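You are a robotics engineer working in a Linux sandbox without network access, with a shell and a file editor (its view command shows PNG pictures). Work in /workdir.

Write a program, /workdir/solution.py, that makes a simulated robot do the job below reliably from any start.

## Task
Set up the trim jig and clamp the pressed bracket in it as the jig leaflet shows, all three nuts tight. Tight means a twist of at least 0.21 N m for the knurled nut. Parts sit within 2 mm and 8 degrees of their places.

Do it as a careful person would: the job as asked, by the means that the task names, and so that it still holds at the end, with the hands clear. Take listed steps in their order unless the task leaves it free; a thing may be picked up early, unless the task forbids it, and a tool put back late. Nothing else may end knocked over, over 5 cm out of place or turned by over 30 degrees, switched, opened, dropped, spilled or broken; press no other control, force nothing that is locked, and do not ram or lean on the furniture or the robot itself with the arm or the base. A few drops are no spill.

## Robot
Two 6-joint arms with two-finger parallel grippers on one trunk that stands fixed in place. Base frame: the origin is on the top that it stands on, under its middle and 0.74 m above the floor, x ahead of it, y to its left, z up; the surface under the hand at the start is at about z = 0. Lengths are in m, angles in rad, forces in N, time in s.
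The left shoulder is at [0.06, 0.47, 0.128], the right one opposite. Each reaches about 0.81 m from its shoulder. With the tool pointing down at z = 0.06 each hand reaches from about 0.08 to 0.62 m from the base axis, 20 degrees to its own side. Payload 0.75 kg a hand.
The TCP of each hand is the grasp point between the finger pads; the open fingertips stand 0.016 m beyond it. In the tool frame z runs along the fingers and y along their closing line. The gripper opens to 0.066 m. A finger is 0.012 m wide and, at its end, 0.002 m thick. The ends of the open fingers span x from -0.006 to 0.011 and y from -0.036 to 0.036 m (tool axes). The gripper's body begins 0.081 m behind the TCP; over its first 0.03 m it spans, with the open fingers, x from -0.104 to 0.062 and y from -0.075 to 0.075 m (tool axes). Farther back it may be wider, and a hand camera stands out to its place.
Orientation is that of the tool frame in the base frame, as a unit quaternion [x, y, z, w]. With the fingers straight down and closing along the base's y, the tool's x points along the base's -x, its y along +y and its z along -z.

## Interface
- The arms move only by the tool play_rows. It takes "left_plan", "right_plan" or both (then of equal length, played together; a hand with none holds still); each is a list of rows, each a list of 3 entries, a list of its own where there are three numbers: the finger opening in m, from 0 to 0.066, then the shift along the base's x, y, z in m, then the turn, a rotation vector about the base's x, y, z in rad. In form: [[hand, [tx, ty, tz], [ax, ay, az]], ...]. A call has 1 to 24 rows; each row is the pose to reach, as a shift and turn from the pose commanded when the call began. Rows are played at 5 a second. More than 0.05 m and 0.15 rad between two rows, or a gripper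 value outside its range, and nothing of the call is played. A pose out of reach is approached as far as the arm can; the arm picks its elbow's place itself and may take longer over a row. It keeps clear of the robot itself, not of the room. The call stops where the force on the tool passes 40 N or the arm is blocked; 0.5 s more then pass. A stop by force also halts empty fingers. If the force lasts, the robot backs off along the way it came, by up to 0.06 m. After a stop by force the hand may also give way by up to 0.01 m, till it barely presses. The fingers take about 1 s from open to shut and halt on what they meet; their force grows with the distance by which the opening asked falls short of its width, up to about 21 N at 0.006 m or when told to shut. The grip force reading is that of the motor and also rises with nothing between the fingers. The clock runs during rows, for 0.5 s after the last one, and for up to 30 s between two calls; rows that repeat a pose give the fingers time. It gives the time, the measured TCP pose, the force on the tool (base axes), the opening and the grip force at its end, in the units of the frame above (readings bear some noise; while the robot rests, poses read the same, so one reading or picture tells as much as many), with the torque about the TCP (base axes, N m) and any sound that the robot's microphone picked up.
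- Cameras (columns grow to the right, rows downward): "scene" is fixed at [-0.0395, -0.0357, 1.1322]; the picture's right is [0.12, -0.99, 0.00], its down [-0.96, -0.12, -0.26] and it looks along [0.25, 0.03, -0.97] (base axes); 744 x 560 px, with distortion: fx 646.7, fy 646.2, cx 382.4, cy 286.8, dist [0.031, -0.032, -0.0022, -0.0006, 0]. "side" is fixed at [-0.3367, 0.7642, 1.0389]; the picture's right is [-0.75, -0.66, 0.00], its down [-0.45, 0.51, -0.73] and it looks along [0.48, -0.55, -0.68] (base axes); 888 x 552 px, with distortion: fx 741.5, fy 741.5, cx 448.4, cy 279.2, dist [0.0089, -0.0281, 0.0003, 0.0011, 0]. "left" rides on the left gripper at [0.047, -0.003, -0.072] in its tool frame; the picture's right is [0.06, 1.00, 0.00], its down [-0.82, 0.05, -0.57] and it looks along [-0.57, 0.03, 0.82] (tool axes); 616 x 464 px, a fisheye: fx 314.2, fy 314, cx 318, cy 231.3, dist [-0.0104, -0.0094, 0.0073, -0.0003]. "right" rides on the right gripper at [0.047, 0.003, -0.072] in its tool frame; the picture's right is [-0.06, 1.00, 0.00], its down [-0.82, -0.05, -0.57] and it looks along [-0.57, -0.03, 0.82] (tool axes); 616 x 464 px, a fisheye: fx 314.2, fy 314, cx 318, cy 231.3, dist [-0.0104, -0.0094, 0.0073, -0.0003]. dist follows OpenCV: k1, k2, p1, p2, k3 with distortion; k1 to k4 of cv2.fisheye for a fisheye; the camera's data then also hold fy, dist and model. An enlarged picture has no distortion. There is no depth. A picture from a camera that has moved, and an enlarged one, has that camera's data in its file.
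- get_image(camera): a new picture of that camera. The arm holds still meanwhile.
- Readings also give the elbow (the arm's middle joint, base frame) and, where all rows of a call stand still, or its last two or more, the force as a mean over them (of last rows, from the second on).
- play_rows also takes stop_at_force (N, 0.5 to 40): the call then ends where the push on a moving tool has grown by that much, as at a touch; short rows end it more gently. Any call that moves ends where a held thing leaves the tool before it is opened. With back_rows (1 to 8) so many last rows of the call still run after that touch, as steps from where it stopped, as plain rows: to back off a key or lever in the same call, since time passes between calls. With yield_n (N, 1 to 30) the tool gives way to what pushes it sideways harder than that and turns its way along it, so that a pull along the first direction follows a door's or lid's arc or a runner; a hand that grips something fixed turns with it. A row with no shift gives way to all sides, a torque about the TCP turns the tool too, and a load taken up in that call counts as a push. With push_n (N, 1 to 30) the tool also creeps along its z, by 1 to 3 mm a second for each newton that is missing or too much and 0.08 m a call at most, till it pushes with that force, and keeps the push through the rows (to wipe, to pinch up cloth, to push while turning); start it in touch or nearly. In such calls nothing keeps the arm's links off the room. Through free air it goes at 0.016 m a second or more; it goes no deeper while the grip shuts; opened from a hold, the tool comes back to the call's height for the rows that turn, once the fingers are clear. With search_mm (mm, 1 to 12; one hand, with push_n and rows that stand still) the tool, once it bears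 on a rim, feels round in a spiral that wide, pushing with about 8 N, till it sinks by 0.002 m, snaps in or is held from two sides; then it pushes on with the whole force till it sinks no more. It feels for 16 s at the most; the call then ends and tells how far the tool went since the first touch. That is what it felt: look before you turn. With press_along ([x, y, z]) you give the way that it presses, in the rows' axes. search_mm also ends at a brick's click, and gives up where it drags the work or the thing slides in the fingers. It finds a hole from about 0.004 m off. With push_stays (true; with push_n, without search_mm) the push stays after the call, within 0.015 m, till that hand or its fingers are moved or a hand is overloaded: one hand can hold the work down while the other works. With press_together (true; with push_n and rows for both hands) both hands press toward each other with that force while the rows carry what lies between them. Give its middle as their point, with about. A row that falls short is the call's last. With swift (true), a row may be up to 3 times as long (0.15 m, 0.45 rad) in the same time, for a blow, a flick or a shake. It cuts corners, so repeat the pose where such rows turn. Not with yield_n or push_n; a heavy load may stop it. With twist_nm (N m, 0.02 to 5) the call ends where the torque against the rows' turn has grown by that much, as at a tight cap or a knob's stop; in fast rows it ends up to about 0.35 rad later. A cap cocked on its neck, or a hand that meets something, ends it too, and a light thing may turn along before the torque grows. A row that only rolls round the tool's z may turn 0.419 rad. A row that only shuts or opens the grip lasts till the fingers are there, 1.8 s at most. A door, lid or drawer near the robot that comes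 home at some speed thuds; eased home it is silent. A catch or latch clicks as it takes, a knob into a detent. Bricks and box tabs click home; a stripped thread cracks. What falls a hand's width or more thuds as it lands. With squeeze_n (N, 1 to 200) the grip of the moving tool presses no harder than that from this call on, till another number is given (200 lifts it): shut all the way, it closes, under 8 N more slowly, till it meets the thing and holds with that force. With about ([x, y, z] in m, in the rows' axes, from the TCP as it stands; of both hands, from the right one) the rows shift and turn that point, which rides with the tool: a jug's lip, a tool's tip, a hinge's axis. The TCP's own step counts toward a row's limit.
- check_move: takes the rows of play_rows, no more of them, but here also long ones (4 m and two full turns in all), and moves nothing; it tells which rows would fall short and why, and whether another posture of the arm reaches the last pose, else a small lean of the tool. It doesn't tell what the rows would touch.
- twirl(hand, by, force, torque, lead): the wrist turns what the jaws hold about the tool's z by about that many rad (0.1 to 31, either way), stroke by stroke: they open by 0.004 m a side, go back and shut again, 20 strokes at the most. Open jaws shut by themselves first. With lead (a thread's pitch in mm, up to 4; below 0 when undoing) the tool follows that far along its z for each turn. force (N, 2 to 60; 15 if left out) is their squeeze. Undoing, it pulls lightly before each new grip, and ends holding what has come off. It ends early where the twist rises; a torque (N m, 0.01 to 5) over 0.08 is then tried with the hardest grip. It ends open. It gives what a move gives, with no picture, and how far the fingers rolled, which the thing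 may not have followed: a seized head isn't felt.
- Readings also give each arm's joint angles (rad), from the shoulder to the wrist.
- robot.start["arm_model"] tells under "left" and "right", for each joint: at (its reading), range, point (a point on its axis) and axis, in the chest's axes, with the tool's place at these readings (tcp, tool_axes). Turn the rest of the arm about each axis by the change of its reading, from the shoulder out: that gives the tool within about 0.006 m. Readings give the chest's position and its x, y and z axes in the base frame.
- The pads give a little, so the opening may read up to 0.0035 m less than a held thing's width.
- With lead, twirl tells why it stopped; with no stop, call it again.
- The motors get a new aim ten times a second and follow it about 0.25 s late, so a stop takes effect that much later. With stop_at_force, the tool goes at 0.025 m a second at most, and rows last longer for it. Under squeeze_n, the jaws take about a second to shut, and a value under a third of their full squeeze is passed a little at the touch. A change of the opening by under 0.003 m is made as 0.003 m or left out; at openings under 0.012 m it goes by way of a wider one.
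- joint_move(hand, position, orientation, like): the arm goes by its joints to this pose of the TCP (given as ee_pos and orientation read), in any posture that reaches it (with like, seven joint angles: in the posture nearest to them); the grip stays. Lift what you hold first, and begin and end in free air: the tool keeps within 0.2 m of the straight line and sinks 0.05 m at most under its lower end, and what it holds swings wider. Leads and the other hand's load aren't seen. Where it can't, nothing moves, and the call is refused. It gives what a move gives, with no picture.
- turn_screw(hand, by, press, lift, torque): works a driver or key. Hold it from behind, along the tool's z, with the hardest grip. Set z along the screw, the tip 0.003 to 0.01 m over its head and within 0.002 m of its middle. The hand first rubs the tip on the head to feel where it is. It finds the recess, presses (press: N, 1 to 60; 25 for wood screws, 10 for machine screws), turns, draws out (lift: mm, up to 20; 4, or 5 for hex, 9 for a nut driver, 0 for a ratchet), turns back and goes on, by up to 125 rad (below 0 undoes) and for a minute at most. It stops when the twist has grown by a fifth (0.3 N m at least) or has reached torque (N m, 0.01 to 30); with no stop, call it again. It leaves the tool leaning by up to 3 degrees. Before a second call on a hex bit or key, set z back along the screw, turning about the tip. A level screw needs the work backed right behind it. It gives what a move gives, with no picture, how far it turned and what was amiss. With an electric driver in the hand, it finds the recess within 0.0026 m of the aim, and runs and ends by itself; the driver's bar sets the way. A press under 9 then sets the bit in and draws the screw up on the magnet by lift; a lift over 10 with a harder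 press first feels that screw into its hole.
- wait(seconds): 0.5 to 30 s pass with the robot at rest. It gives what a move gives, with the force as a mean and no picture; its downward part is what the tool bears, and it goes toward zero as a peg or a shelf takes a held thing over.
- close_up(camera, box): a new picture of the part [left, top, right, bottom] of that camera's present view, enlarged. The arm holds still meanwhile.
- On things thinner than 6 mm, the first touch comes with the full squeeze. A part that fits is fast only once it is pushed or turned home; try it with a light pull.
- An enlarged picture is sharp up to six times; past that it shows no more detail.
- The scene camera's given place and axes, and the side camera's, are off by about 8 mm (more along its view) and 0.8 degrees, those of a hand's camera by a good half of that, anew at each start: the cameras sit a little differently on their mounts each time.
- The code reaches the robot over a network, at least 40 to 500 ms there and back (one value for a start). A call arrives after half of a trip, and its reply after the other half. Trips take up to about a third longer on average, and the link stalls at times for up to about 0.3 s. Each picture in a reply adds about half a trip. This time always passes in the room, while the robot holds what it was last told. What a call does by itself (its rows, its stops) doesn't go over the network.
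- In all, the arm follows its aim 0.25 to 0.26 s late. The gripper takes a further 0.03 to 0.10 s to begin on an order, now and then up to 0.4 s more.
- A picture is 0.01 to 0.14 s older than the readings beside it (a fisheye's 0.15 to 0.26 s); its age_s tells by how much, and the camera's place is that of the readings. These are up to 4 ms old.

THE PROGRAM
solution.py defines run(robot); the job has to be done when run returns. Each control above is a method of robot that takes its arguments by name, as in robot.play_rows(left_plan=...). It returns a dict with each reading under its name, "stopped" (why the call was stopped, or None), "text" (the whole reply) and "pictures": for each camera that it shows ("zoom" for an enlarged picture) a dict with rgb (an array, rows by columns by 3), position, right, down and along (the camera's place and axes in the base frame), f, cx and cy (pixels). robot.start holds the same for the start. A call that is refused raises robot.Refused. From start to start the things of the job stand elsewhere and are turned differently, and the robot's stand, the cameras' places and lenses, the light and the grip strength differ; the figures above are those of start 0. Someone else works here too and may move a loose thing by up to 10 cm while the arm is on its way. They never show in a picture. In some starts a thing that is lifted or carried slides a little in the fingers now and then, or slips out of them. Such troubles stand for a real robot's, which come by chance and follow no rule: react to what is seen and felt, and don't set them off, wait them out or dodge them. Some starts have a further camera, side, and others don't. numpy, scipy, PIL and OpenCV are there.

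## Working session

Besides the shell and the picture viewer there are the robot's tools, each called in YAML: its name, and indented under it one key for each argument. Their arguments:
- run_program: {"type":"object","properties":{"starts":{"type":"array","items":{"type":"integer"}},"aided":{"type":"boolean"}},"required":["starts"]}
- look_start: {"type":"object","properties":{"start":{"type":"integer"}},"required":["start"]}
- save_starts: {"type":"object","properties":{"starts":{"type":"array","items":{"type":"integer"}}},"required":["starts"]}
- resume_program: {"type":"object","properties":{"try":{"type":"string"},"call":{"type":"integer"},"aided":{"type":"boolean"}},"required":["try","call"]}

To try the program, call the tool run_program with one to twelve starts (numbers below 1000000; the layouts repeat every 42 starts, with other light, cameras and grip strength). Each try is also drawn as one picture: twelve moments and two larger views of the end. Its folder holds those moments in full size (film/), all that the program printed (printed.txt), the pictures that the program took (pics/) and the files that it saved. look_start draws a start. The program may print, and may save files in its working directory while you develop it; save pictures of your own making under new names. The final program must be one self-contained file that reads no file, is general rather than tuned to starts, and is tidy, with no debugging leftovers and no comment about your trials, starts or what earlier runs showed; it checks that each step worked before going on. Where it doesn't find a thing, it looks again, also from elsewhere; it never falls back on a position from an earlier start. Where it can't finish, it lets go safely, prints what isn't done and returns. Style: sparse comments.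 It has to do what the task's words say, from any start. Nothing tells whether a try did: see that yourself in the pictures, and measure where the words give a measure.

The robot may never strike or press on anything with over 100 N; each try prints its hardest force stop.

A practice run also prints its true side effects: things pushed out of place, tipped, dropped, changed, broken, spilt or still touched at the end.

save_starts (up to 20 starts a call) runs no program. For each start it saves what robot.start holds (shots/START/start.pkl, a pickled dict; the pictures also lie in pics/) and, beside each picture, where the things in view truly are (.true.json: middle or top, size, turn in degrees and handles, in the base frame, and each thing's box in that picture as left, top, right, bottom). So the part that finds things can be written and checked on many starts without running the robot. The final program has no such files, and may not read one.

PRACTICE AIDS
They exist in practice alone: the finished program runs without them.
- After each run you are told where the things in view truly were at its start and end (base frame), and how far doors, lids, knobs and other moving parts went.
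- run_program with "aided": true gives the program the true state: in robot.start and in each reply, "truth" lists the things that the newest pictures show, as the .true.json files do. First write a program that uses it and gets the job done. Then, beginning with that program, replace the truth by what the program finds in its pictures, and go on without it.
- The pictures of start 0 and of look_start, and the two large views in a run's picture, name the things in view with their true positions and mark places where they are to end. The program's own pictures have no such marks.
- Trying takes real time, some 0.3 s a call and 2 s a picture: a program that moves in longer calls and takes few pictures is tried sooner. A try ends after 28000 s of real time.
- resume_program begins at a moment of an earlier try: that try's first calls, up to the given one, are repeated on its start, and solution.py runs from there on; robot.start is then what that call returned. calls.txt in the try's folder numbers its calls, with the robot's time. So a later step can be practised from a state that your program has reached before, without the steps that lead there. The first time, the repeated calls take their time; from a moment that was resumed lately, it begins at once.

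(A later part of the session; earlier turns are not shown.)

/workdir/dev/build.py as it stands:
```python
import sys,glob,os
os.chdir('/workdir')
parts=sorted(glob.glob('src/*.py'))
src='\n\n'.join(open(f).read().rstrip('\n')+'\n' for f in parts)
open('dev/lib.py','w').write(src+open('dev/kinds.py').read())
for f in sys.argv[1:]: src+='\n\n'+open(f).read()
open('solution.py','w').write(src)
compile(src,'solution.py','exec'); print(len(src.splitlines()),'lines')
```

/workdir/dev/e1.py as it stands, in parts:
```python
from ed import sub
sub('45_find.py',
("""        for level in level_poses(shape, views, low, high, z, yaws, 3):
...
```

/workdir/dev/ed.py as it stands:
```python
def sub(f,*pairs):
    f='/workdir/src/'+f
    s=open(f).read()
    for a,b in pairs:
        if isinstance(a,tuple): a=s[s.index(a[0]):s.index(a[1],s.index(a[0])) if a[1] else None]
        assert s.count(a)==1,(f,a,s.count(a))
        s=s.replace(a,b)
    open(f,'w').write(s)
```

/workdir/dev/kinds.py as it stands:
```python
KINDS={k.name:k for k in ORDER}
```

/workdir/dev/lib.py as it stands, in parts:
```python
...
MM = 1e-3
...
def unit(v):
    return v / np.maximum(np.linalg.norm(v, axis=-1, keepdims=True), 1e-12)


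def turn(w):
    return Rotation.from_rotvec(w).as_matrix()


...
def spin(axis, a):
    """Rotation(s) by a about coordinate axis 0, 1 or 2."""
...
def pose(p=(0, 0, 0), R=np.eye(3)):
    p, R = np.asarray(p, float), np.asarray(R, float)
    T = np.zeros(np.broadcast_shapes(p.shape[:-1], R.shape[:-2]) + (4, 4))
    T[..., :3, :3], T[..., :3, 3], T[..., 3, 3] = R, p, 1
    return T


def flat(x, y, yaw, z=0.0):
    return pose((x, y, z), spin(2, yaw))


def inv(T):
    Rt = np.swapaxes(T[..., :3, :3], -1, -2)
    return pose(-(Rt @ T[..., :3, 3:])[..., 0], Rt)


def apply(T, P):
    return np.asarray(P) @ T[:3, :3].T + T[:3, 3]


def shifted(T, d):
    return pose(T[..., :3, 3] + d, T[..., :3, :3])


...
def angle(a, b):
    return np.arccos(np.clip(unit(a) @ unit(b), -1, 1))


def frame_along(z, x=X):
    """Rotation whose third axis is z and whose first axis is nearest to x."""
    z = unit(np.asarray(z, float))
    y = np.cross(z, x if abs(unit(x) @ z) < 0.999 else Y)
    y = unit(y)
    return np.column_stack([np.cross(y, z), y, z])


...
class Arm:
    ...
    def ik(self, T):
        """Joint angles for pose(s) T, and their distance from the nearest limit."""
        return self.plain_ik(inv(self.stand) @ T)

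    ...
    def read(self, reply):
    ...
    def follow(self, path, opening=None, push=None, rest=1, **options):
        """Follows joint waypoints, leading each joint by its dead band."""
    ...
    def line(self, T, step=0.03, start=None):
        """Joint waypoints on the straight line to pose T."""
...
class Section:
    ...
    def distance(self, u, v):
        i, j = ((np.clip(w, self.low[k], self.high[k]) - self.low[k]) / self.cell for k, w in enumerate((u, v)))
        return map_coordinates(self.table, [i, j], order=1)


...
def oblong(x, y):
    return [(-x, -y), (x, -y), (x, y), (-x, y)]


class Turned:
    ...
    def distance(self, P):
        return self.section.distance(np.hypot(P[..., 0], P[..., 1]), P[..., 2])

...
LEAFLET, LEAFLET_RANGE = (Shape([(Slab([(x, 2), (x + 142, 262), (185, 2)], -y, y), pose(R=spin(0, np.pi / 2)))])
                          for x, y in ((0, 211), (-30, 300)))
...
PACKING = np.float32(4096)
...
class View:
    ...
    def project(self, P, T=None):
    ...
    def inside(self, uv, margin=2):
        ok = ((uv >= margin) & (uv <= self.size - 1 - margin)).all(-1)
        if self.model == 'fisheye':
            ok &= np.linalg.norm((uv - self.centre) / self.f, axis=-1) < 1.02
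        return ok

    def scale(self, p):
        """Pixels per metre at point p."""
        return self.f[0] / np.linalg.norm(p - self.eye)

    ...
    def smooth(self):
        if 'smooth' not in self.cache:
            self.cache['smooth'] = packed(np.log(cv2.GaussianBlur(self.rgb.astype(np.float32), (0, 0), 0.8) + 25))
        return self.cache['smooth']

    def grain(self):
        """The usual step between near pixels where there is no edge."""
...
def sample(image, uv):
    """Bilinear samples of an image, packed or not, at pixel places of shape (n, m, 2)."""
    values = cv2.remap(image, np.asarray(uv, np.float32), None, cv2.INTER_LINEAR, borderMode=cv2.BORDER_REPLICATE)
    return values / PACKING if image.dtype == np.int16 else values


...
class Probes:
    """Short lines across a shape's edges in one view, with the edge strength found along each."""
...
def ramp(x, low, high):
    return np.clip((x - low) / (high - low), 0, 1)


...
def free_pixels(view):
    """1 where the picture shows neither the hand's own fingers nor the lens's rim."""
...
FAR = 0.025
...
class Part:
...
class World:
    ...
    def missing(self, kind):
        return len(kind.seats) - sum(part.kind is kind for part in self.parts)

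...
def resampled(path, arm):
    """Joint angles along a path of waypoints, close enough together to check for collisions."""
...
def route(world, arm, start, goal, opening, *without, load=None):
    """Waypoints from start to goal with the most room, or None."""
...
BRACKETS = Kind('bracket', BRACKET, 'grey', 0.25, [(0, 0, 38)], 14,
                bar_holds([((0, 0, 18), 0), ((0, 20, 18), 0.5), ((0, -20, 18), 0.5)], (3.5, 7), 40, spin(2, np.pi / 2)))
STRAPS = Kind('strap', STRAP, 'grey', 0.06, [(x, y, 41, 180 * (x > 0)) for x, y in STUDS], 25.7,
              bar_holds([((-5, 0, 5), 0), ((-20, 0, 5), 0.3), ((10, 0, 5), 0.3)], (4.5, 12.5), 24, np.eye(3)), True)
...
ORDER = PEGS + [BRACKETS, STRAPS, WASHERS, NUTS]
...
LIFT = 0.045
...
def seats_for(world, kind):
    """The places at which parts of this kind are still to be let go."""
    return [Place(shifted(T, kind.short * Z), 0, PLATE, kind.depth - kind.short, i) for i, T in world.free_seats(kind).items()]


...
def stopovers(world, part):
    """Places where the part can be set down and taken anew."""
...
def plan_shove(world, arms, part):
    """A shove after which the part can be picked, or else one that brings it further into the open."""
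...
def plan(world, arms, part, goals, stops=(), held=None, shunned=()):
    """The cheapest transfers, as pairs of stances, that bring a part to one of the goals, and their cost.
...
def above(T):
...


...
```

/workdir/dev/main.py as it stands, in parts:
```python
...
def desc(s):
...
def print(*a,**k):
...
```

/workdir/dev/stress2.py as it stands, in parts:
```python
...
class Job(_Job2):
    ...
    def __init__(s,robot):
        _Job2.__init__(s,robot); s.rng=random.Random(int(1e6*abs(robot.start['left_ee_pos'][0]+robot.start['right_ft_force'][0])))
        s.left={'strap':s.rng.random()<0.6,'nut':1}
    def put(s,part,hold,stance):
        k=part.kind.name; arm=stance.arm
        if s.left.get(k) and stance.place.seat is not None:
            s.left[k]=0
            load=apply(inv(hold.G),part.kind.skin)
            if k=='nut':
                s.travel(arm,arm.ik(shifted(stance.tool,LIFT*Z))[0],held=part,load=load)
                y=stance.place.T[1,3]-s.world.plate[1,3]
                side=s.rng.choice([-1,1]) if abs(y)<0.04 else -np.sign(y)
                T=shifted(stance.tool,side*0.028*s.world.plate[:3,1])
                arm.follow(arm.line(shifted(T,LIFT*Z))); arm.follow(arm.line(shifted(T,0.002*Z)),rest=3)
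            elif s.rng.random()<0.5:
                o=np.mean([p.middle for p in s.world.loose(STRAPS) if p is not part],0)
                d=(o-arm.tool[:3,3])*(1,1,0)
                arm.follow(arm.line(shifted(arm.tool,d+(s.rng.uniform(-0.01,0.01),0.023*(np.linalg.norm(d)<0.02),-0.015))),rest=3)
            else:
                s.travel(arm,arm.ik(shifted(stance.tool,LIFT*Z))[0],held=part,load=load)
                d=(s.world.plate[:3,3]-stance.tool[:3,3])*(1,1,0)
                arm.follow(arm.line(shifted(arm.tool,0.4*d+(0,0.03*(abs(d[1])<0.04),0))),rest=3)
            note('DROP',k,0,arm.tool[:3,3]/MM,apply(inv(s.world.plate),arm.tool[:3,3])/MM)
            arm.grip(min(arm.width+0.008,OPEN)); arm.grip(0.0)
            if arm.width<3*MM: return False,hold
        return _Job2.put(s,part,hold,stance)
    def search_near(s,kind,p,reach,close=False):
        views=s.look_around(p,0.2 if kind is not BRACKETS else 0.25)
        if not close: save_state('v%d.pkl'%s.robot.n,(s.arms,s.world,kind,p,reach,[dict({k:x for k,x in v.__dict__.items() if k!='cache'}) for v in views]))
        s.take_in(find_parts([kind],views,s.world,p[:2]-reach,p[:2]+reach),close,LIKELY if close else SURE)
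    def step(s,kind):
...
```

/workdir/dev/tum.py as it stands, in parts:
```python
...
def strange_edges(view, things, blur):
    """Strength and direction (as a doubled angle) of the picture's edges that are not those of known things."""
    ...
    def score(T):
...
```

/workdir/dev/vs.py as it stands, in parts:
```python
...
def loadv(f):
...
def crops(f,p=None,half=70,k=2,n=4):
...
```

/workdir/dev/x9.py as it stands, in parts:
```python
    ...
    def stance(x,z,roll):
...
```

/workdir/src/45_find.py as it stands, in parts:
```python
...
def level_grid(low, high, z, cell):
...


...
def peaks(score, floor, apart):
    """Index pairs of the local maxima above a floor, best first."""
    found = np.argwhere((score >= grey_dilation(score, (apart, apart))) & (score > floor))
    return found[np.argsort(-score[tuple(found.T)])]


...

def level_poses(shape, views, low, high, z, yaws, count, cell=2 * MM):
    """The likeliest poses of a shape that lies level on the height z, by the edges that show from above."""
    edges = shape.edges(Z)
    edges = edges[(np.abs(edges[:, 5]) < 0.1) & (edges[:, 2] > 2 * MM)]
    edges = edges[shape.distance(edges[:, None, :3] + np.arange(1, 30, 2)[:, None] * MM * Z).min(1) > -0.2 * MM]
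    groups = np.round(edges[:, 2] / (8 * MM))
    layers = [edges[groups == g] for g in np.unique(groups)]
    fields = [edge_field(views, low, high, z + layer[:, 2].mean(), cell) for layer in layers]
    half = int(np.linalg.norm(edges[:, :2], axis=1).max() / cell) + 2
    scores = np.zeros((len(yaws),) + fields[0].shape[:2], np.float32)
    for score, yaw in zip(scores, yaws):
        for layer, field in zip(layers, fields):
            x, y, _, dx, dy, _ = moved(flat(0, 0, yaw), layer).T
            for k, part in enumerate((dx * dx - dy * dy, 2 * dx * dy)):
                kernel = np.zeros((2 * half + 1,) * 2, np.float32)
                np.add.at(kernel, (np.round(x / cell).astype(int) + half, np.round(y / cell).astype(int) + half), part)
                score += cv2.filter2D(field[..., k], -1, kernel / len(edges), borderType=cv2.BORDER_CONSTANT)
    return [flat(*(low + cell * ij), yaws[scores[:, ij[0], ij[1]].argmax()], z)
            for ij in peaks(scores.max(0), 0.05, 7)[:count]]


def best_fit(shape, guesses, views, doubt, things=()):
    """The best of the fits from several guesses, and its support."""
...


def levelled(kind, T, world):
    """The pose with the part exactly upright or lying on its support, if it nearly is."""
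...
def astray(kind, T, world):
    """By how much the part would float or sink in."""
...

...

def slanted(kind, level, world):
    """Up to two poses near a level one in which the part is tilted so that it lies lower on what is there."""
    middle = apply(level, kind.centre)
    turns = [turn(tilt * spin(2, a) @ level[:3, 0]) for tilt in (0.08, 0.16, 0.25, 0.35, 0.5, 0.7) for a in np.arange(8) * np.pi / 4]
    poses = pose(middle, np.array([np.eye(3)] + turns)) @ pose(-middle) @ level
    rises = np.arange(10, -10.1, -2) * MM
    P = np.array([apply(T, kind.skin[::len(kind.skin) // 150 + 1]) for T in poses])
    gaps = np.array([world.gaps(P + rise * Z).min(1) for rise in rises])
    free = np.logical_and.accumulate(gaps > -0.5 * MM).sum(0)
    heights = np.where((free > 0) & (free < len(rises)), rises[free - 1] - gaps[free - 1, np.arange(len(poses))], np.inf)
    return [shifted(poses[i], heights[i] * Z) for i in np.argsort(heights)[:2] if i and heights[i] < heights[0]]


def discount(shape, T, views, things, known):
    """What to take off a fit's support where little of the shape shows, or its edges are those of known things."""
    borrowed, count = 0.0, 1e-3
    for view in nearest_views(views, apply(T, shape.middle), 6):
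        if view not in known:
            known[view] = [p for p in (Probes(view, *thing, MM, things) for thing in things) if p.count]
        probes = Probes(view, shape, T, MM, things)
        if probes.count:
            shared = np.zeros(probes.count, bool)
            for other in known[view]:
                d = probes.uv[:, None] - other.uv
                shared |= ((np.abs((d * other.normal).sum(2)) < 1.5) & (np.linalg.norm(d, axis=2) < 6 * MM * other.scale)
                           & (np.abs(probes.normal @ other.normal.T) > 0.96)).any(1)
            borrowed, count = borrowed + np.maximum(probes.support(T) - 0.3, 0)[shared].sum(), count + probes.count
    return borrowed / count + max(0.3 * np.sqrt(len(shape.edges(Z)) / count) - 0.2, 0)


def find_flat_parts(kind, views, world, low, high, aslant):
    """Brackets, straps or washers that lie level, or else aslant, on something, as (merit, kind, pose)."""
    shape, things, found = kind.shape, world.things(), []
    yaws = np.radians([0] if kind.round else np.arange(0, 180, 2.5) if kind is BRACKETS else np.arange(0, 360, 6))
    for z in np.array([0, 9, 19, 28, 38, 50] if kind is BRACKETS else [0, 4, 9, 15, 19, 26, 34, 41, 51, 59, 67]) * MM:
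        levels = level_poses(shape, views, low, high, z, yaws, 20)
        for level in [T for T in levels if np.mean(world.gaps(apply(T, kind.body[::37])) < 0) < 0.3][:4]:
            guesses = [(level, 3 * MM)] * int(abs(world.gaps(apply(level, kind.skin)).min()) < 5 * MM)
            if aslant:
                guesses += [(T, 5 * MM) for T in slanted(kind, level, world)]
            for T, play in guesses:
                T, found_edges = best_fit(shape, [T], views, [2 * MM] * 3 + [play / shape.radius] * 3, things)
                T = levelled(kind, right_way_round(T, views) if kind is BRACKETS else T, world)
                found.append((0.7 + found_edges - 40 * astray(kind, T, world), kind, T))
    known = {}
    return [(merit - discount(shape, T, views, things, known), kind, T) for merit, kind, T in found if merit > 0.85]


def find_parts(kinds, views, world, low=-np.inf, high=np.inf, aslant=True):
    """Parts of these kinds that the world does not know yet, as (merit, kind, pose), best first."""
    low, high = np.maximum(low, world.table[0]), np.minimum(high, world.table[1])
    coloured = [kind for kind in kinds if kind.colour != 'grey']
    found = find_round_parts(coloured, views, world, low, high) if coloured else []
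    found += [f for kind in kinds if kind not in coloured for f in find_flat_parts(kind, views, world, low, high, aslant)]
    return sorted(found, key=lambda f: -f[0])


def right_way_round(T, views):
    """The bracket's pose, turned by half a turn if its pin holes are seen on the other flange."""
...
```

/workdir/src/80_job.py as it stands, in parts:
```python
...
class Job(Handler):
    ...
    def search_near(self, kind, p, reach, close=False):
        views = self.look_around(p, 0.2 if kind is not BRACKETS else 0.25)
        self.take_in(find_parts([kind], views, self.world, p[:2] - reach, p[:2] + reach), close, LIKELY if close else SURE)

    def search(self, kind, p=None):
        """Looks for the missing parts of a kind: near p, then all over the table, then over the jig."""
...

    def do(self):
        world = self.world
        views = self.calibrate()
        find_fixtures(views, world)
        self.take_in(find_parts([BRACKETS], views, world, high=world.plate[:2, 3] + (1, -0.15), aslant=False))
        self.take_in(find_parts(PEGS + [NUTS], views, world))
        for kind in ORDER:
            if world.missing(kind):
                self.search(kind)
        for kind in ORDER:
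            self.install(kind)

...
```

```bash
cd /workdir/dev && cat > e_tmp.py <<'EOF'
from ed import sub
sub('45_find.py',
('''def level_poses(shape, views, low, high, z, yaws, count, cell=2 * MM):
    """The likeliest poses of a shape that lies level on the height z, by the edges that show from above."""
    edges = shape.edges(Z)
    edges = edges[(np.abs(edges[:, 5]) < 0.1) & (edges[:, 2] > 2 * MM)]
    edges = edges[shape.distance(edges[:, None, :3] + np.arange(1, 30, 2)[:, None] * MM * Z).min(1) > -0.2 * MM]
''','''@cache
def top_edges(shape):
    """The level edges that show from above."""
    edges = shape.edges(Z)
    edges = edges[(np.abs(edges[:, 5]) < 0.1) & (edges[:, 2] > 2 * MM)]
    return edges[shape.distance(edges[:, None, :3] + np.arange(1, 30, 2)[:, None] * MM * Z).min(1) > -0.2 * MM]


def level_poses(shape, views, low, high, z, yaws, count, cell=2 * MM):
    """The likeliest poses of a shape that lies level on the height z."""
    edges = top_edges(shape)
'''),
(("def slanted(","def discount("),'''def strange_edges(view, world, blur):
    """Strength and direction (as a doubled angle) of the edges that are not those of known things or the leaflet's print."""
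    gx, gy = (cv2.Sobel(view.smooth() / PACKING, cv2.CV_32F, *order, scale=0.25) for order in ((1, 0), (0, 1)))
    step = np.sqrt((gx * gx + gy * gy).sum(2)) + 1e-6
    ridge = np.maximum(step - grey_opening(step, (7, 7)) - view.grain(), 0)
    strength = ridge / (ridge + 3 * view.grain()) * (step / grey_dilation(step, (3, 3))) ** 4 * free_pixels(view)
    if LEAFLET in world.fixtures:
        for x, y in product(range(12, 142, 8), range(-200, 201, 20)):
            corners = np.array([(x + a, y + b, 1.83 * (x + a)) for a, b in oblong(5, 11)]) * MM
            uv = view.project(apply(world.fixtures[LEAFLET], corners))
            if view.inside(uv).any():
                cv2.fillConvexPoly(strength, uv.round().astype(np.int32), 0)
    things = world.things()
    for probes in (probes for thing in things if (probes := Probes(view, *thing, MM, things)).count):
        for uv, along in zip(probes.uv, probes.normal[:, ::-1] * (1, -1) * 6 * MM * probes.scale[:, None]):
            cv2.line(strength, *np.round([uv - along, uv + along]).astype(int).tolist(), 0, 4)
    doubled = np.dstack([(gy * gy - gx * gx).sum(2), -2 * (gx * gy).sum(2)]) * (strength / step ** 2)[..., None]
    return cv2.GaussianBlur(doubled, (0, 0), blur) * np.float32(blur)


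class EdgeSpace:
    """Cells of space, each with a matrix M such that d M d tells how well the views agree on a strange edge along d."""

    CELL = 2.5 * MM

    def __init__(self, views, world, low, high):
        self.P = np.stack([level_grid(low, high, z, self.CELL).astype(np.float32) for z in np.arange(-1, 40) * self.CELL], 2)
        self.gaps = np.array([world.gaps(layer) for layer in self.P])
        self.M = np.zeros(self.P.shape + (3,), np.float32)
        for view in views:
            image = strange_edges(view, world, 0.5 * self.CELL * view.scale(self.P.mean((0, 1, 2))))
            for M, P, gaps in zip(self.M, self.P, self.gaps):
                uv, weight = view.project(P), ramp(gaps, MM, 3 * MM) / len(views)
                c, s = (sample(image, uv).transpose(2, 0, 1) * view.inside(uv) * weight)[..., None, None]
                b = unit(np.cross(P - view.eye, view.T[:3, 0]))
                a = unit(np.cross(b, P - view.eye))
                aa, ab, bb = (u[..., None] * v[..., None, :] for u, v in ((a, a), (a, b), (b, b)))
                M += c * (aa - bb) + s * (ab + ab.swapaxes(-1, -2))

    def cells(self, T, point):
        ijk = np.round((T[:, :3, :3] @ point + T[:, :3, 3] - self.P[0, 0, 0]) / self.CELL).astype(int)
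        return np.ravel_multi_index(ijk.T, self.gaps.shape, 'clip')

    def strongest(self, count):
        """Frames whose z axes lie on the strongest edges near the known things."""
        power = np.sqrt(np.einsum('...ij,...ij', self.M, self.M)) * (self.gaps < FAR)
        cells = tuple(peaks(power, 0, 3)[:count].T)
        return pose(self.P[cells], [frame_along(d) for d in np.linalg.eigh(self.M[cells])[1][..., -1]])

    def scores(self, kind, T):
        """How well the kind's upper edges are seen at poses T; 0 where it would not touch what is there."""
        gap = np.min([self.gaps.flat[self.cells(T, point)] for point in kind.skin[::len(kind.skin) // 30]], 0)
        resting = (np.abs(gap) < 4.5 * MM) & (T[:, 2, 2] > -0.2)
        edges, scores, T = top_edges(kind.shape), np.zeros(len(T)), T[resting]
        for edge in edges[::len(edges) // 70 + 1]:
            d = T[:, :3, :3] @ edge[3:]
            scores[resting] += np.einsum('ni,nij,nj->n', d, self.M.reshape(-1, 3, 3)[self.cells(T, edge[:3])], d)
        return scores


def tumbled_poses(kind, views, world, low, high, count=6):
    """The likeliest poses at any tilt: the part's edges are laid on edges in space, and the best trials are bred."""
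    space, rng = EdgeSpace(views, world, low, high), np.random.default_rng(0)
    seeds, edges = space.strongest(800), top_edges(kind.shape)
    on_edge = inv(pose(np.tile(edges[:, :3], (2, 1)), [frame_along(d) for d in np.vstack([edges[:, 3:], -edges[:, 3:]])]))
    T = np.zeros((0, 4, 4))
    for n in [100000] * 5:
        T = np.concatenate([T, rng.choice(seeds, n) @ pose(R=spin(2, rng.uniform(0, 2 * np.pi, n))) @ rng.choice(on_edge, n)])
        T = T[np.argsort(-space.scores(kind, T))[:400]]
    for spread in np.geomspace(4 * MM, MM, 10):
        x = rng.normal(0, spread, (30 * len(T), 6)) * (rng.random((30 * len(T), 6)) < 0.4)
        x[:len(T)] = 0
        trials = np.tile(T, (30, 1, 1)) @ pose(x[:, :3], turn(x[:, 3:] * (2, 1, 1) / kind.shape.radius))
        T = trials.reshape(30, -1, 4, 4)[space.scores(kind, trials).reshape(30, -1).argmax(0), np.arange(len(T))]
    best = []
    for A in T[np.argsort(-space.scores(kind, T))]:
        if len(best) < count and all(np.abs(apply(A, kind.skin) - apply(B, kind.skin)).max() > 10 * MM for B in best):
            best.append(A)
    return best


def overhang(kind, T, world):
    """How far the part's centre of mass would lie beyond what bears it."""
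    P = apply(T, kind.skin)
    gaps = world.gaps(P)
    borne = P[gaps < max(gaps.min(), 0) + 2.5 * MM] - apply(T, kind.centre)
    return max((borne @ spin(2, np.arange(16) * np.pi / 8)[..., 0].T).min(0).max(), 0)


'''),
(("def find_flat_parts(","def find_parts("),'''def find_flat_parts(kind, views, world, low, high, tumbled):
    """Brackets, straps or washers, as (merit, kind, pose)."""
    shape, things, found, known = kind.shape, world.things(), [], {}
    yaws = np.radians([0] if kind.round else np.arange(0, 180, 2.5) if kind is BRACKETS else np.arange(0, 360, 6))
    guesses = tumbled_poses(kind, views, world, low, high) if tumbled else []
    for z in np.array([0, 9, 19, 28, 38, 50] if kind is BRACKETS else [0, 4, 9, 15, 19, 26, 34, 41, 51, 59, 67]) * MM:
        levels = level_poses(shape, views, low, high, z, yaws, 20)
        levels = [T for T in levels if np.mean(world.gaps(apply(T, kind.body[::37])) < 0) < 0.3][:4]
        guesses += [T for T in levels if abs(world.gaps(apply(T, kind.skin)).min()) < 5 * MM]
    for T in guesses:
        T, found_edges = best_fit(shape, [T], views, [2 * MM] * 3 + [3 * MM / shape.radius] * 3, things)
        T = levelled(kind, right_way_round(T, views) if kind is BRACKETS else T, world)
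        merit = 0.7 + found_edges - 40 * astray(kind, T, world) - min(10 * overhang(kind, T, world), 0.12)
        if merit > 0.85:
            found.append((merit - discount(shape, T, views, things, known), kind, T))
    return found


'''),
("high=np.inf, aslant=True):","high=np.inf, tumbled=False):"),
("low, high, aslant)]","low, high, tumbled)]"),
("grey_dilation(score, (apart, apart))","grey_dilation(score, (apart,) * score.ndim)"),
('"""Index pairs of the local','"""Indices of the local'))
sub('80_job.py',(", aslant=False))","))"),
("p[:2] - reach, p[:2] + reach), close,","p[:2] - reach, p[:2] + reach, True), close,"))
EOF
python3 e_tmp.py && sed -i 's/p\[:2\]-reach,p\[:2\]+reach),close/p[:2]-reach,p[:2]+reach,True),close/' stress.py stress2.py && cd .. && python3 dev/build.py dev/devlog.py dev/main.py dev/stress2.py && cd dev && cp /tmp/o1 /tmp/p1 && cp /tmp/o2 /tmp/p2 && cat > t10.py <<'EOF'
from vs import *
import sys,time,resource
old={l.split()[0]:l.split('old')[1].split('NEW')[0].split(None,1)[1].strip() for f in ('/tmp/p1','/tmp/p2') for l in open(f) if 'old' in l}
for f in sys.argv[1:]:
    arms,W,kind,p,reach,views=loadv(f)
    if kind.colour!='grey': continue
    def show(found,n):
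        out=[];seen=[]
        for m,T in sorted(found,key=lambda f:-f[0]):
            c=apply(T,kind.centre)
            if any(np.linalg.norm(c-s)<0.03 for s in seen) or any(o.kind.shape.distance(apply(inv(o.T),[c]))[0]<MM for o in W.parts) or m<0.95: continue
            seen.append(c); out.append('%.2f %s t%.0f'%(m,' '.join(map(str,(c/MM).round().astype(int))),np.degrees(angle(T[:3,2],Z))))
        return ' | '.join(out[:n])
    t=time.time(); new=[(m,T) for m,k,T in find_parts([kind],views,W,p[:2]-reach,p[:2]+reach,True)]
    o=old.get(f[17:-4],'?'); n=show(new,2)
    try: a=[float(x) for x in o.split()[:4]]; b=[float(x) for x in n.split()[:4]]; same=np.abs(np.array(a[1:])-b[1:]).max()<3 and b[0]>a[0]-0.03 and '|' not in n
    except Exception: same=False
    if not same: print(f[17:-4],kind.name[:3],'old',o,'   NEW %.0fs'%(time.time()-t),n,flush=True)
print('maxrss',resource.getrusage(0).ru_maxrss/1e3)
EOF
(OMP_NUM_THREADS=1 timeout 575 python3 t10.py $(cat /tmp/vs_aa) > /tmp/o1 2>&1 & OMP_NUM_THREADS=1 timeout 575 python3 t10.py $(cat /tmp/vs_ab) > /tmp/o2 2>&1; wait); cat /tmp/o1 /tmp/o2 | sort
```

```text
2413 lines
128/v394 str old 1.23 417 -240 20 t0    NEW 15s 1.20 417 -240 20 t0
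128/v414 str old 1.29 417 -240 21 t3    NEW 15s 1.29 417 -240 21 t2 | 1.24 423 -285 20 t0
128/v448 str old 1.23 409 -90 37 t23    NEW 12s 0.97 407 -88 26 t2
128/v522 str old 0.92 376 -99 52 t15    NEW 13s 1.00 382 -109 56 t96
128/v724 was old 1.38 278 -186 20 t0    NEW 10s 1.38 278 -186 20 t0 | 1.07 277 -146 52 t0
128/v781 was old 1.30 422 -185 20 t0    NEW 10s 1.32 422 -185 20 t0 | 0.96 384 -128 53 t83
130/v379 bra old 1.29 433 -484 13 t0    NEW 19s 1.29 433 -484 13 t0 | 1.09 364 -470 13 t0
130/v459 str old 1.26 399 -273 20 t3    NEW 13s 1.26 399 -273 20 t3 | 1.16 401 -365 19 t0
130/v485 str old 0.91 364 16 51 t38    NEW 13s 
130/v498 str old 0.87 400 110 13 t45    NEW 13s 1.01 499 90 17 t38
130/v950 was old 1.35 352 -228 2 t0    NEW 10s 1.36 352 -228 2 t0 | 1.03 397 -304 11 t11
131/v407 bra old 1.35 354 -499 13 t0    NEW 19s 1.38 354 -499 13 t0 | 1.14 394 -442 14 t0
131/v424 bra old 1.36 355 -500 13 t0    NEW 18s 1.36 355 -500 13 t0 | 1.11 395 -443 14 t0
131/v516 str old 1.20 441 -159 23 t0    NEW 14s 1.20 441 -159 23 t0 | 0.95 387 -97 54 t59
132/v1035 str old 0.99 405 -7 38 t12    NEW 14s 0.98 395 -1 37 t71
132/v1234 str old 0.96 408 -49 55 t0    NEW 13s 1.10 405 -9 37 t25 | 0.96 408 -49 55 t0
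132/v1279 str old 0.91 527 -52 47 t32    NEW 13s 1.11 405 -9 37 t25
132/v1704 str old 0.94 400 -2 23 t6    NEW 13s 
132/v1825 str old 0.99 407 -10 40 t23    NEW 13s 1.14 405 -10 36 t23
132/v1851 str old 0.91 527 -53 48 t45    NEW 13s 1.12 406 -9 37 t25
132/v1969 str old 0.92 526 -53 48 t46    NEW 13s 1.12 406 -7 37 t24
132/v2097 str old 0.95 376 111 18 t39    NEW 13s 1.10 406 -7 37 t24
132/v2520 str old 1.11 406 -7 37 t26    NEW 14s 1.12 406 -7 37 t26 | 0.95 387 -102 55 t91
132/v2613 str old 1.03 401 -1 24 t9    NEW 13s 0.99 401 -1 24 t6
132/v385 bra old 1.29 328 -432 13 t0    NEW 18s 1.29 328 -432 13 t0 | 1.04 397 -433 13 t0
132/v503 str old 1.09 437 -102 23 t2    NEW 12s 1.09 437 -102 23 t2 | 0.99 418 -76 23 t0
132/v941 str old 0.94 371 -123 63 t4    NEW 14s 
137/v375 str old 1.20 295 -201 23 t0    NEW 15s 1.20 295 -201 23 t0 | 1.01 319 -223 24 t2
138/v280 str old 1.19 377 -125 36 t0    NEW 14s 1.19 377 -125 36 t0 | 1.18 434 -219 23 t0
139/v284 str old 1.16 351 -306 9 t0    NEW 13s 1.16 351 -306 9 t0 | 1.04 363 -122 54 t71
141/v310 str old 1.15 258 -236 8 t6    NEW 14s 1.13 258 -237 7 t9 | 0.98 367 -105 50 t52
142/v333 str old 1.13 328 -236 9 t0    NEW 14s 1.13 328 -236 9 t0 | 0.99 359 -239 9 t0
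142/v355 str old 1.17 395 -257 20 t2    NEW 15s 1.17 395 -257 20 t2 | 0.96 427 -295 17 t104
143/v281 str old 1.22 286 -219 5 t3    NEW 14s 1.22 286 -219 5 t3 | 1.00 317 -214 7 t6
143/v330 str old 1.27 282 -223 5 t0    NEW 15s 1.27 282 -223 5 t0 | 1.10 313 -218 5 t0
143/v349 str old 1.26 279 -223 5 t0    NEW 15s 1.26 279 -223 5 t0 | 1.11 311 -218 5 t0
143/v375 str old 1.25 276 -224 5 t0    NEW 15s 1.25 276 -224 5 t0 | 1.10 308 -220 5 t0
143/v402 str old 1.26 272 -225 5 t0    NEW 14s 1.26 272 -225 5 t0 | 1.07 303 -219 6 t3
143/v428 str old 1.26 266 -227 5 t0    NEW 14s 1.23 266 -227 5 t0 | 1.05 298 -222 5 t0
143/v445 str old ?    NEW 14s 1.22 255 -226 5 t0 | 1.06 286 -220 5 t0
143/v462 str old ?    NEW 14s 1.25 246 -230 5 t0 | 1.04 277 -223 6 t2
143/v480 str old ?    NEW 14s 1.21 209 -228 5 t0 | 1.05 240 -221 5 t0
143/v522 was old ?    NEW 10s 1.36 339 -213 2 t0
144/v284 str old ?    NEW 15s 1.29 403 -221 5 t0 | 1.03 435 -220 6 t2
144/v330 str old ?    NEW 15s 1.29 450 -218 5 t0 | 1.00 439 -293 19 t83
144/v347 str old ?    NEW 14s 1.28 458 -223 5 t0 | 0.96 443 -295 18 t84
144/v365 str old ?    NEW 13s 1.25 468 -223 5 t0
146/v292 str old ?    NEW 12s 1.14 287 -106 48 t43
146/v974 str old ?    NEW 11s 0.97 455 -68 15 t100
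147/v284 bra old ?    NEW 19s 1.33 333 -551 13 t0 | 1.08 328 -481 14 t0
147/v320 str old ?    NEW 13s 1.20 367 -377 24 t20
147/v337 str old ?    NEW 13s 1.20 425 -378 9 t7 | 0.97 456 -380 7 t3
149/v295 str old ?    NEW 14s 1.20 428 -296 21 t6
149/v312 str old ?    NEW 13s 1.25 423 -254 12 t46
149/v330 str old ?    NEW 14s 1.20 479 -284 15 t14
149/v378 str old ?    NEW 13s 1.21 418 -229 5 t0 | 0.99 450 -225 6 t2
151/v327 str old ?    NEW 14s 1.17 286 -110 46 t40 | 1.00 387 -98 54 t85
151/v390 str old ?    NEW 15s 0.97 385 -104 55 t88 | 0.96 500 -42 15 t40
152/v400 str old ?    NEW 13s 1.10 435 -308 18 t18
156/v338 str old ?    NEW 14s 1.20 451 -372 14 t12
maxrss 301.012
```

```bash
cd /workdir/dev && cat > t9.py <<'EOF'
from vs import *
f='../runs/040_start128/v448.pkl'
arms,W,kind,p,reach,views=loadv(f)
cv2.imwrite('/tmp/m.png',crops(f,(409,-90,37),90))
low,high=p[:2]-reach,p[:2]+reach
space=EdgeSpace(views,W,low,high)
for T in tumbled_poses(kind,views,W,low,high,12): print((T[:3,3]/MM).round(),round(np.degrees(angle(T[:3,2],Z))),space.scores(kind,T[None]))
S=space.strongest(3000); d=np.linalg.norm(S[:,:3,3]-np.array([409,-90,37])*MM,axis=1); print(np.flatnonzero(d<0.04)[:40])
EOF
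python3 t9.py
```

```text
[502. -49.  13.] 40 [12.06]
[502. -61.  12.] 39 [11.97]
[502. -73.  12.] 41 [11.95]
[501. -70.  13.] 39 [11.93]
[502. -47.  12.] 39 [11.88]
[503. -58.  12.] 39 [11.79]
[503. -35.  12.] 38 [11.79]
[502. -99.  13.] 39 [11.68]
[ 501. -103.   13.] 43 [11.54]
[501. -90.  13.] 41 [11.43]
[498. -40.  17.] 41 [10.93]
[503. -79.  12.] 38 [10.78]
[  6   8  14  20  21  23  24  27  29  30  32  36  42  47  55  56  59  66  71  75  76  78  84  94  99 100 104 107 114 115 122 123 124 128 129 132 137 143 148 149]
```

View /tmp/m.png

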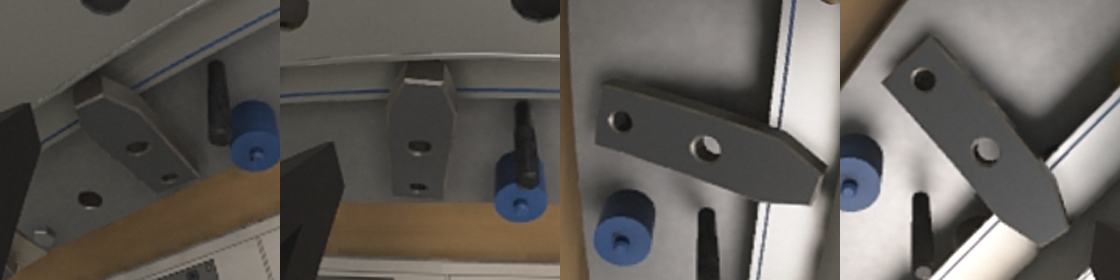

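```bash
cd /workdir/dev && cat > e_tmp.py <<'EOF'
from ed import sub
sub('45_find.py',
(('''        """How well the kind's upper edges''','def tumbled_poses'),'''        """How well the upper edges, both along and across, are seen at poses T; 0 where the part would not rest."""
        gap = np.min([self.gaps.flat[self.cells(T, point)] for point in kind.skin[::len(kind.skin) // 30]], 0)
        resting = (np.abs(gap) < 4.5 * MM) & (T[:, 2, 2] > -0.2)
        edges, sums, T = top_edges(kind.shape), np.zeros((2, len(T))), T[resting]
        for edge in edges[::len(edges) // 70 + 1]:
            d, M = T[:, :3, :3] @ edge[3:], self.M.reshape(-1, 3, 3)[self.cells(T, edge[:3])]
            sums[int(abs(edge[3]) > 0.9), resting] += np.einsum('ni,nij,nj->n', d, M, d)
        return np.maximum(sums, 0).prod(0)


'''),
("range(12, 142, 8)","range(0, 142, 8)"))
sub('80_job.py',
('''    def do(self):
        world = self.world
''','''    def take_stock(self):
        world = self.world
'''),
('''        for kind in ORDER:
            if world.missing(kind):
                self.search(kind)
''','''
    def do(self):
        self.take_stock()
        for kind in ORDER:
            if self.world.missing(kind):
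                self.search(kind)
'''))
EOF
python3 e_tmp.py && cd .. && python3 dev/build.py dev/devlog.py dev/main.py dev/stress2.py && cd dev && python3 t9.py | head -5 && cat /tmp/o1 /tmp/o2 | sort > /tmp/prev && (OMP_NUM_THREADS=1 timeout 560 python3 t10.py $(cat /tmp/vs_aa) > /tmp/o1 2>&1 & OMP_NUM_THREADS=1 timeout 560 python3 t10.py $(cat /tmp/vs_ab) > /tmp/o2 2>&1; wait); cat /tmp/o1 /tmp/o2 | sort | grep -v "^14[34]" | awk '{ if ($0 ~ /\|/ || $0 ~ /^(128|130|132|146|15)/) print }'
```

```text
2416 lines
[403. -90.  34.] 23 [21.94]
[405. -89.  34.] 14 [16.16]
[371. -36.  44.] 64 [14.09]
[403. -90.  35.] 23 [13.69]
[376. -31.  36.] 66 [13.08]
128/v357 bra old 1.25 408 -364 31 t23    NEW 21s 1.27 408 -364 31 t24 | 0.98 476 -348 31 t24
128/v414 str old 1.29 417 -240 21 t3    NEW 13s 1.28 417 -240 21 t3 | 1.24 423 -285 20 t0
128/v522 str old 0.92 376 -99 52 t15    NEW 13s 1.06 387 -6 29 t94 | 0.99 367 -38 70 t105
128/v724 was old 1.38 278 -186 20 t0    NEW 9s 1.38 278 -186 20 t0 | 1.07 277 -146 52 t0
130/v379 bra old 1.29 433 -484 13 t0    NEW 17s 1.31 433 -484 13 t0 | 1.09 364 -470 13 t0
130/v459 str old 1.26 399 -273 20 t3    NEW 13s 1.26 399 -273 20 t3 | 1.16 401 -365 19 t0
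130/v485 str old 0.91 364 16 51 t38    NEW 13s 
130/v498 str old 0.87 400 110 13 t45    NEW 12s 
130/v950 was old 1.35 352 -228 2 t0    NEW 9s 1.36 352 -228 2 t0 | 1.03 397 -304 11 t11
131/v407 bra old 1.35 354 -499 13 t0    NEW 18s 1.38 354 -499 13 t0 | 1.14 394 -442 14 t0
131/v424 bra old 1.36 355 -500 13 t0    NEW 18s 1.37 355 -500 13 t0 | 1.11 395 -443 14 t0
131/v516 str old 1.20 441 -159 23 t0    NEW 14s 1.20 441 -159 23 t0 | 0.98 387 -83 54 t59
131/v563 str old 1.20 441 -159 23 t0    NEW 14s 1.20 441 -159 23 t0 | 0.97 446 -285 17 t85
132/v1035 str old 0.99 405 -7 38 t12    NEW 13s 
132/v1234 str old 0.96 408 -49 55 t0    NEW 13s 1.11 405 -9 37 t25 | 0.96 408 -49 55 t0
132/v1279 str old 0.91 527 -52 47 t32    NEW 13s 1.12 405 -9 37 t25
132/v1704 str old 0.94 400 -2 23 t6    NEW 13s 
132/v1825 str old 0.99 407 -10 40 t23    NEW 13s 1.12 405 -10 36 t23
132/v1851 str old 0.91 527 -53 48 t45    NEW 13s 1.12 406 -9 37 t24
132/v1969 str old 0.92 526 -53 48 t46    NEW 13s 1.12 406 -7 37 t24
132/v2097 str old 0.95 376 111 18 t39    NEW 13s 1.12 406 -7 37 t24
132/v2613 str old 1.03 401 -1 24 t9    NEW 12s 0.99 401 -1 24 t6
132/v385 bra old 1.29 328 -432 13 t0    NEW 18s 1.29 328 -432 13 t0 | 1.03 398 -435 13 t0
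132/v503 str old 1.09 437 -102 23 t2    NEW 12s 1.09 437 -102 23 t2 | 0.99 418 -76 23 t0
132/v941 str old 0.94 371 -123 63 t4    NEW 13s 
137/v358 str old 1.24 297 -193 23 t0    NEW 14s 1.24 297 -193 23 t0 | 0.97 321 -213 20 t5
137/v375 str old 1.20 295 -201 23 t0    NEW 15s 1.20 295 -201 23 t0 | 1.01 319 -223 24 t2
138/v280 str old 1.19 377 -125 36 t0    NEW 14s 1.19 377 -125 36 t0 | 1.18 434 -219 23 t0
141/v310 str old 1.15 258 -236 8 t6    NEW 13s 1.13 258 -237 7 t9 | 0.95 227 -224 7 t8
142/v333 str old 1.13 328 -236 9 t0    NEW 13s 1.13 328 -236 9 t0 | 0.99 359 -239 9 t0
146/v292 str old ?    NEW 12s 1.14 287 -106 48 t43 | 0.96 311 -106 70 t45
146/v974 str old ?    NEW 11s 0.97 455 -67 15 t100
147/v284 bra old ?    NEW 19s 1.32 333 -551 13 t0 | 1.06 328 -481 14 t0
147/v337 str old ?    NEW 13s 1.20 425 -378 9 t7 | 0.97 456 -380 7 t3
149/v378 str old ?    NEW 14s 1.21 418 -229 5 t0 | 0.99 450 -225 6 t2
151/v327 str old ?    NEW 14s 1.17 286 -110 46 t40
151/v390 str old ?    NEW 15s 
152/v400 str old ?    NEW 14s 1.10 435 -308 18 t18
156/v338 str old ?    NEW 14s 1.20 451 -372 14 t12
```

```bash
cd /workdir/dev && cat > e_tmp.py <<'EOF'
from ed import sub
sub('45_find.py',
("""        if merit > 0.85:
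""","""        flush = np.mean(world.gaps(apply(T, top_edges(shape)[:, :3])) < 1.2 * MM)
        if merit > 0.85 and flush < 0.4:
"""))
EOF
python3 e_tmp.py && cd .. && python3 dev/build.py dev/devlog.py dev/main.py dev/stress2.py && cd dev && cat > t9.py <<'EOF'
from vs import *
for f in ['../runs/041_start138/v280.pkl','../runs/040_start128/v724.pkl','../runs/042_start151/v327.pkl','../runs/042_start146/v292.pkl']:
    arms,W,kind,p,reach,views=loadv(f)
    for m,k,T in find_parts([kind],views,W,p[:2]-reach,p[:2]+reach,True)[:4]:
        print(f[17:],round(m,2),(apply(T,k.centre)/MM).round(),round(np.degrees(angle(T[:3,2],Z))),'flush',np.mean(W.gaps(apply(T, top_edges(k.shape)[:, :3])) < 1.2 * MM).round(2),'over',round(overhang(k,T,W)/MM,1))
    if kind is STRAPS and ('151' in f or '146' in f):
        m,k,T=find_parts([kind],views,W,p[:2]-reach,p[:2]+reach,True)[0]; part=Part(k,T); W.parts.append(part); goals=seats_for(W,k)
        c,tr=plan(W,arms,part,goals,stopovers(W,part)); print(c,tr and [(desc(a),desc(b)) for a,b in tr])
        if not tr: d=plan_shove(W,arms,part); print(d and (d[2]-d[1])[:3,3]/MM)
EOF
python3 t9.py
```

```text
2417 lines
138/v280.pkl 1.18 [ 434. -219.   23.] 0 flush 0.0 over 0.0
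138/v280.pkl 1.18 [ 434. -219.   23.] 0 flush 0.0 over 0.0
138/v280.pkl 1.17 [ 434. -218.   23.] 0 flush 0.0 over 0.0
138/v280.pkl 1.01 [ 447. -239.   23.] 0 flush 0.0 over 0.0
128/v724.pkl 1.38 [ 278. -186.   20.] 0 flush 0.0 over 0.0
128/v724.pkl 1.38 [ 278. -186.   20.] 0 flush 0.0 over 0.0
128/v724.pkl 1.37 [ 278. -186.   20.] 0 flush 0.0 over 0.0
128/v724.pkl 1.37 [ 278. -186.   20.] 0 flush 0.0 over 0.0
151/v327.pkl 1.17 [ 286. -110.   46.] 40 flush 0.0 over 0.0
151/v327.pkl 0.9 [ 291. -110.   50.] 38 flush 0.0 over 25.7
151/v327.pkl 0.88 [ 295. -215.    4.] 0 flush 0.0 over 0.0
151/v327.pkl 0.87 [361. -38.  67.] 104 flush 0.0 over 2.5
1.9363443028556593 [('r(295,-110,68 t25 o39)', 'r(291,-145,57 t15 o39)')]
146/v292.pkl 1.14 [ 287. -106.   48.] 43 flush 0.0 over 0.0
146/v292.pkl 0.96 [ 311. -106.   70.] 45 flush 0.0 over 0.0
146/v292.pkl 0.94 [ 293. -106.   54.] 41 flush 0.0 over 4.7
146/v292.pkl 0.8 [ 369. -130.   46.] 5 flush 0.0 over 0.0
1.620373810995795 [('r(284,-106,60 t28 o39)', 'r(273,-146,57 t15 o39)')]
```

```bash
cd /workdir && python3 - <<'EOF'
s=open('dev/stress2.py').read()
s=s.replace("s.left={'strap':s.rng.random()<0.6,'nut':1}","s.left={'strap':1,'washer':1,s.rng.choice(['locating pin','heel post','guide post','rest button']):1}")
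a=s.index("            if k=='nut':"); b=s.index("            else:\n                s.travel")
s=s[:a]+'''            if k!='strap':
                f=s.rng.uniform(0.6,0.97)
                path=route(s.world,arm,arm.q,arm.ik(shifted(stance.tool,LIFT*Z))[0],arm.opening,part,load=load)
                if path:
                    Q=resampled([arm.q]+path,arm); arm.follow(list(Q[1:int(f*len(Q))+2][::-4][::-1]))
'''+s[b:]
s=s.replace("0.4*d+","s.rng.uniform(0.1,0.7)*d+")
open('dev/stress3.py','w').write(s)
EOF
python3 dev/build.py dev/devlog.py dev/main.py dev/stress3.py && mkdir -p keep/src_043 && cp src/*.py keep/src_043/
```

```text
2412 lines
```

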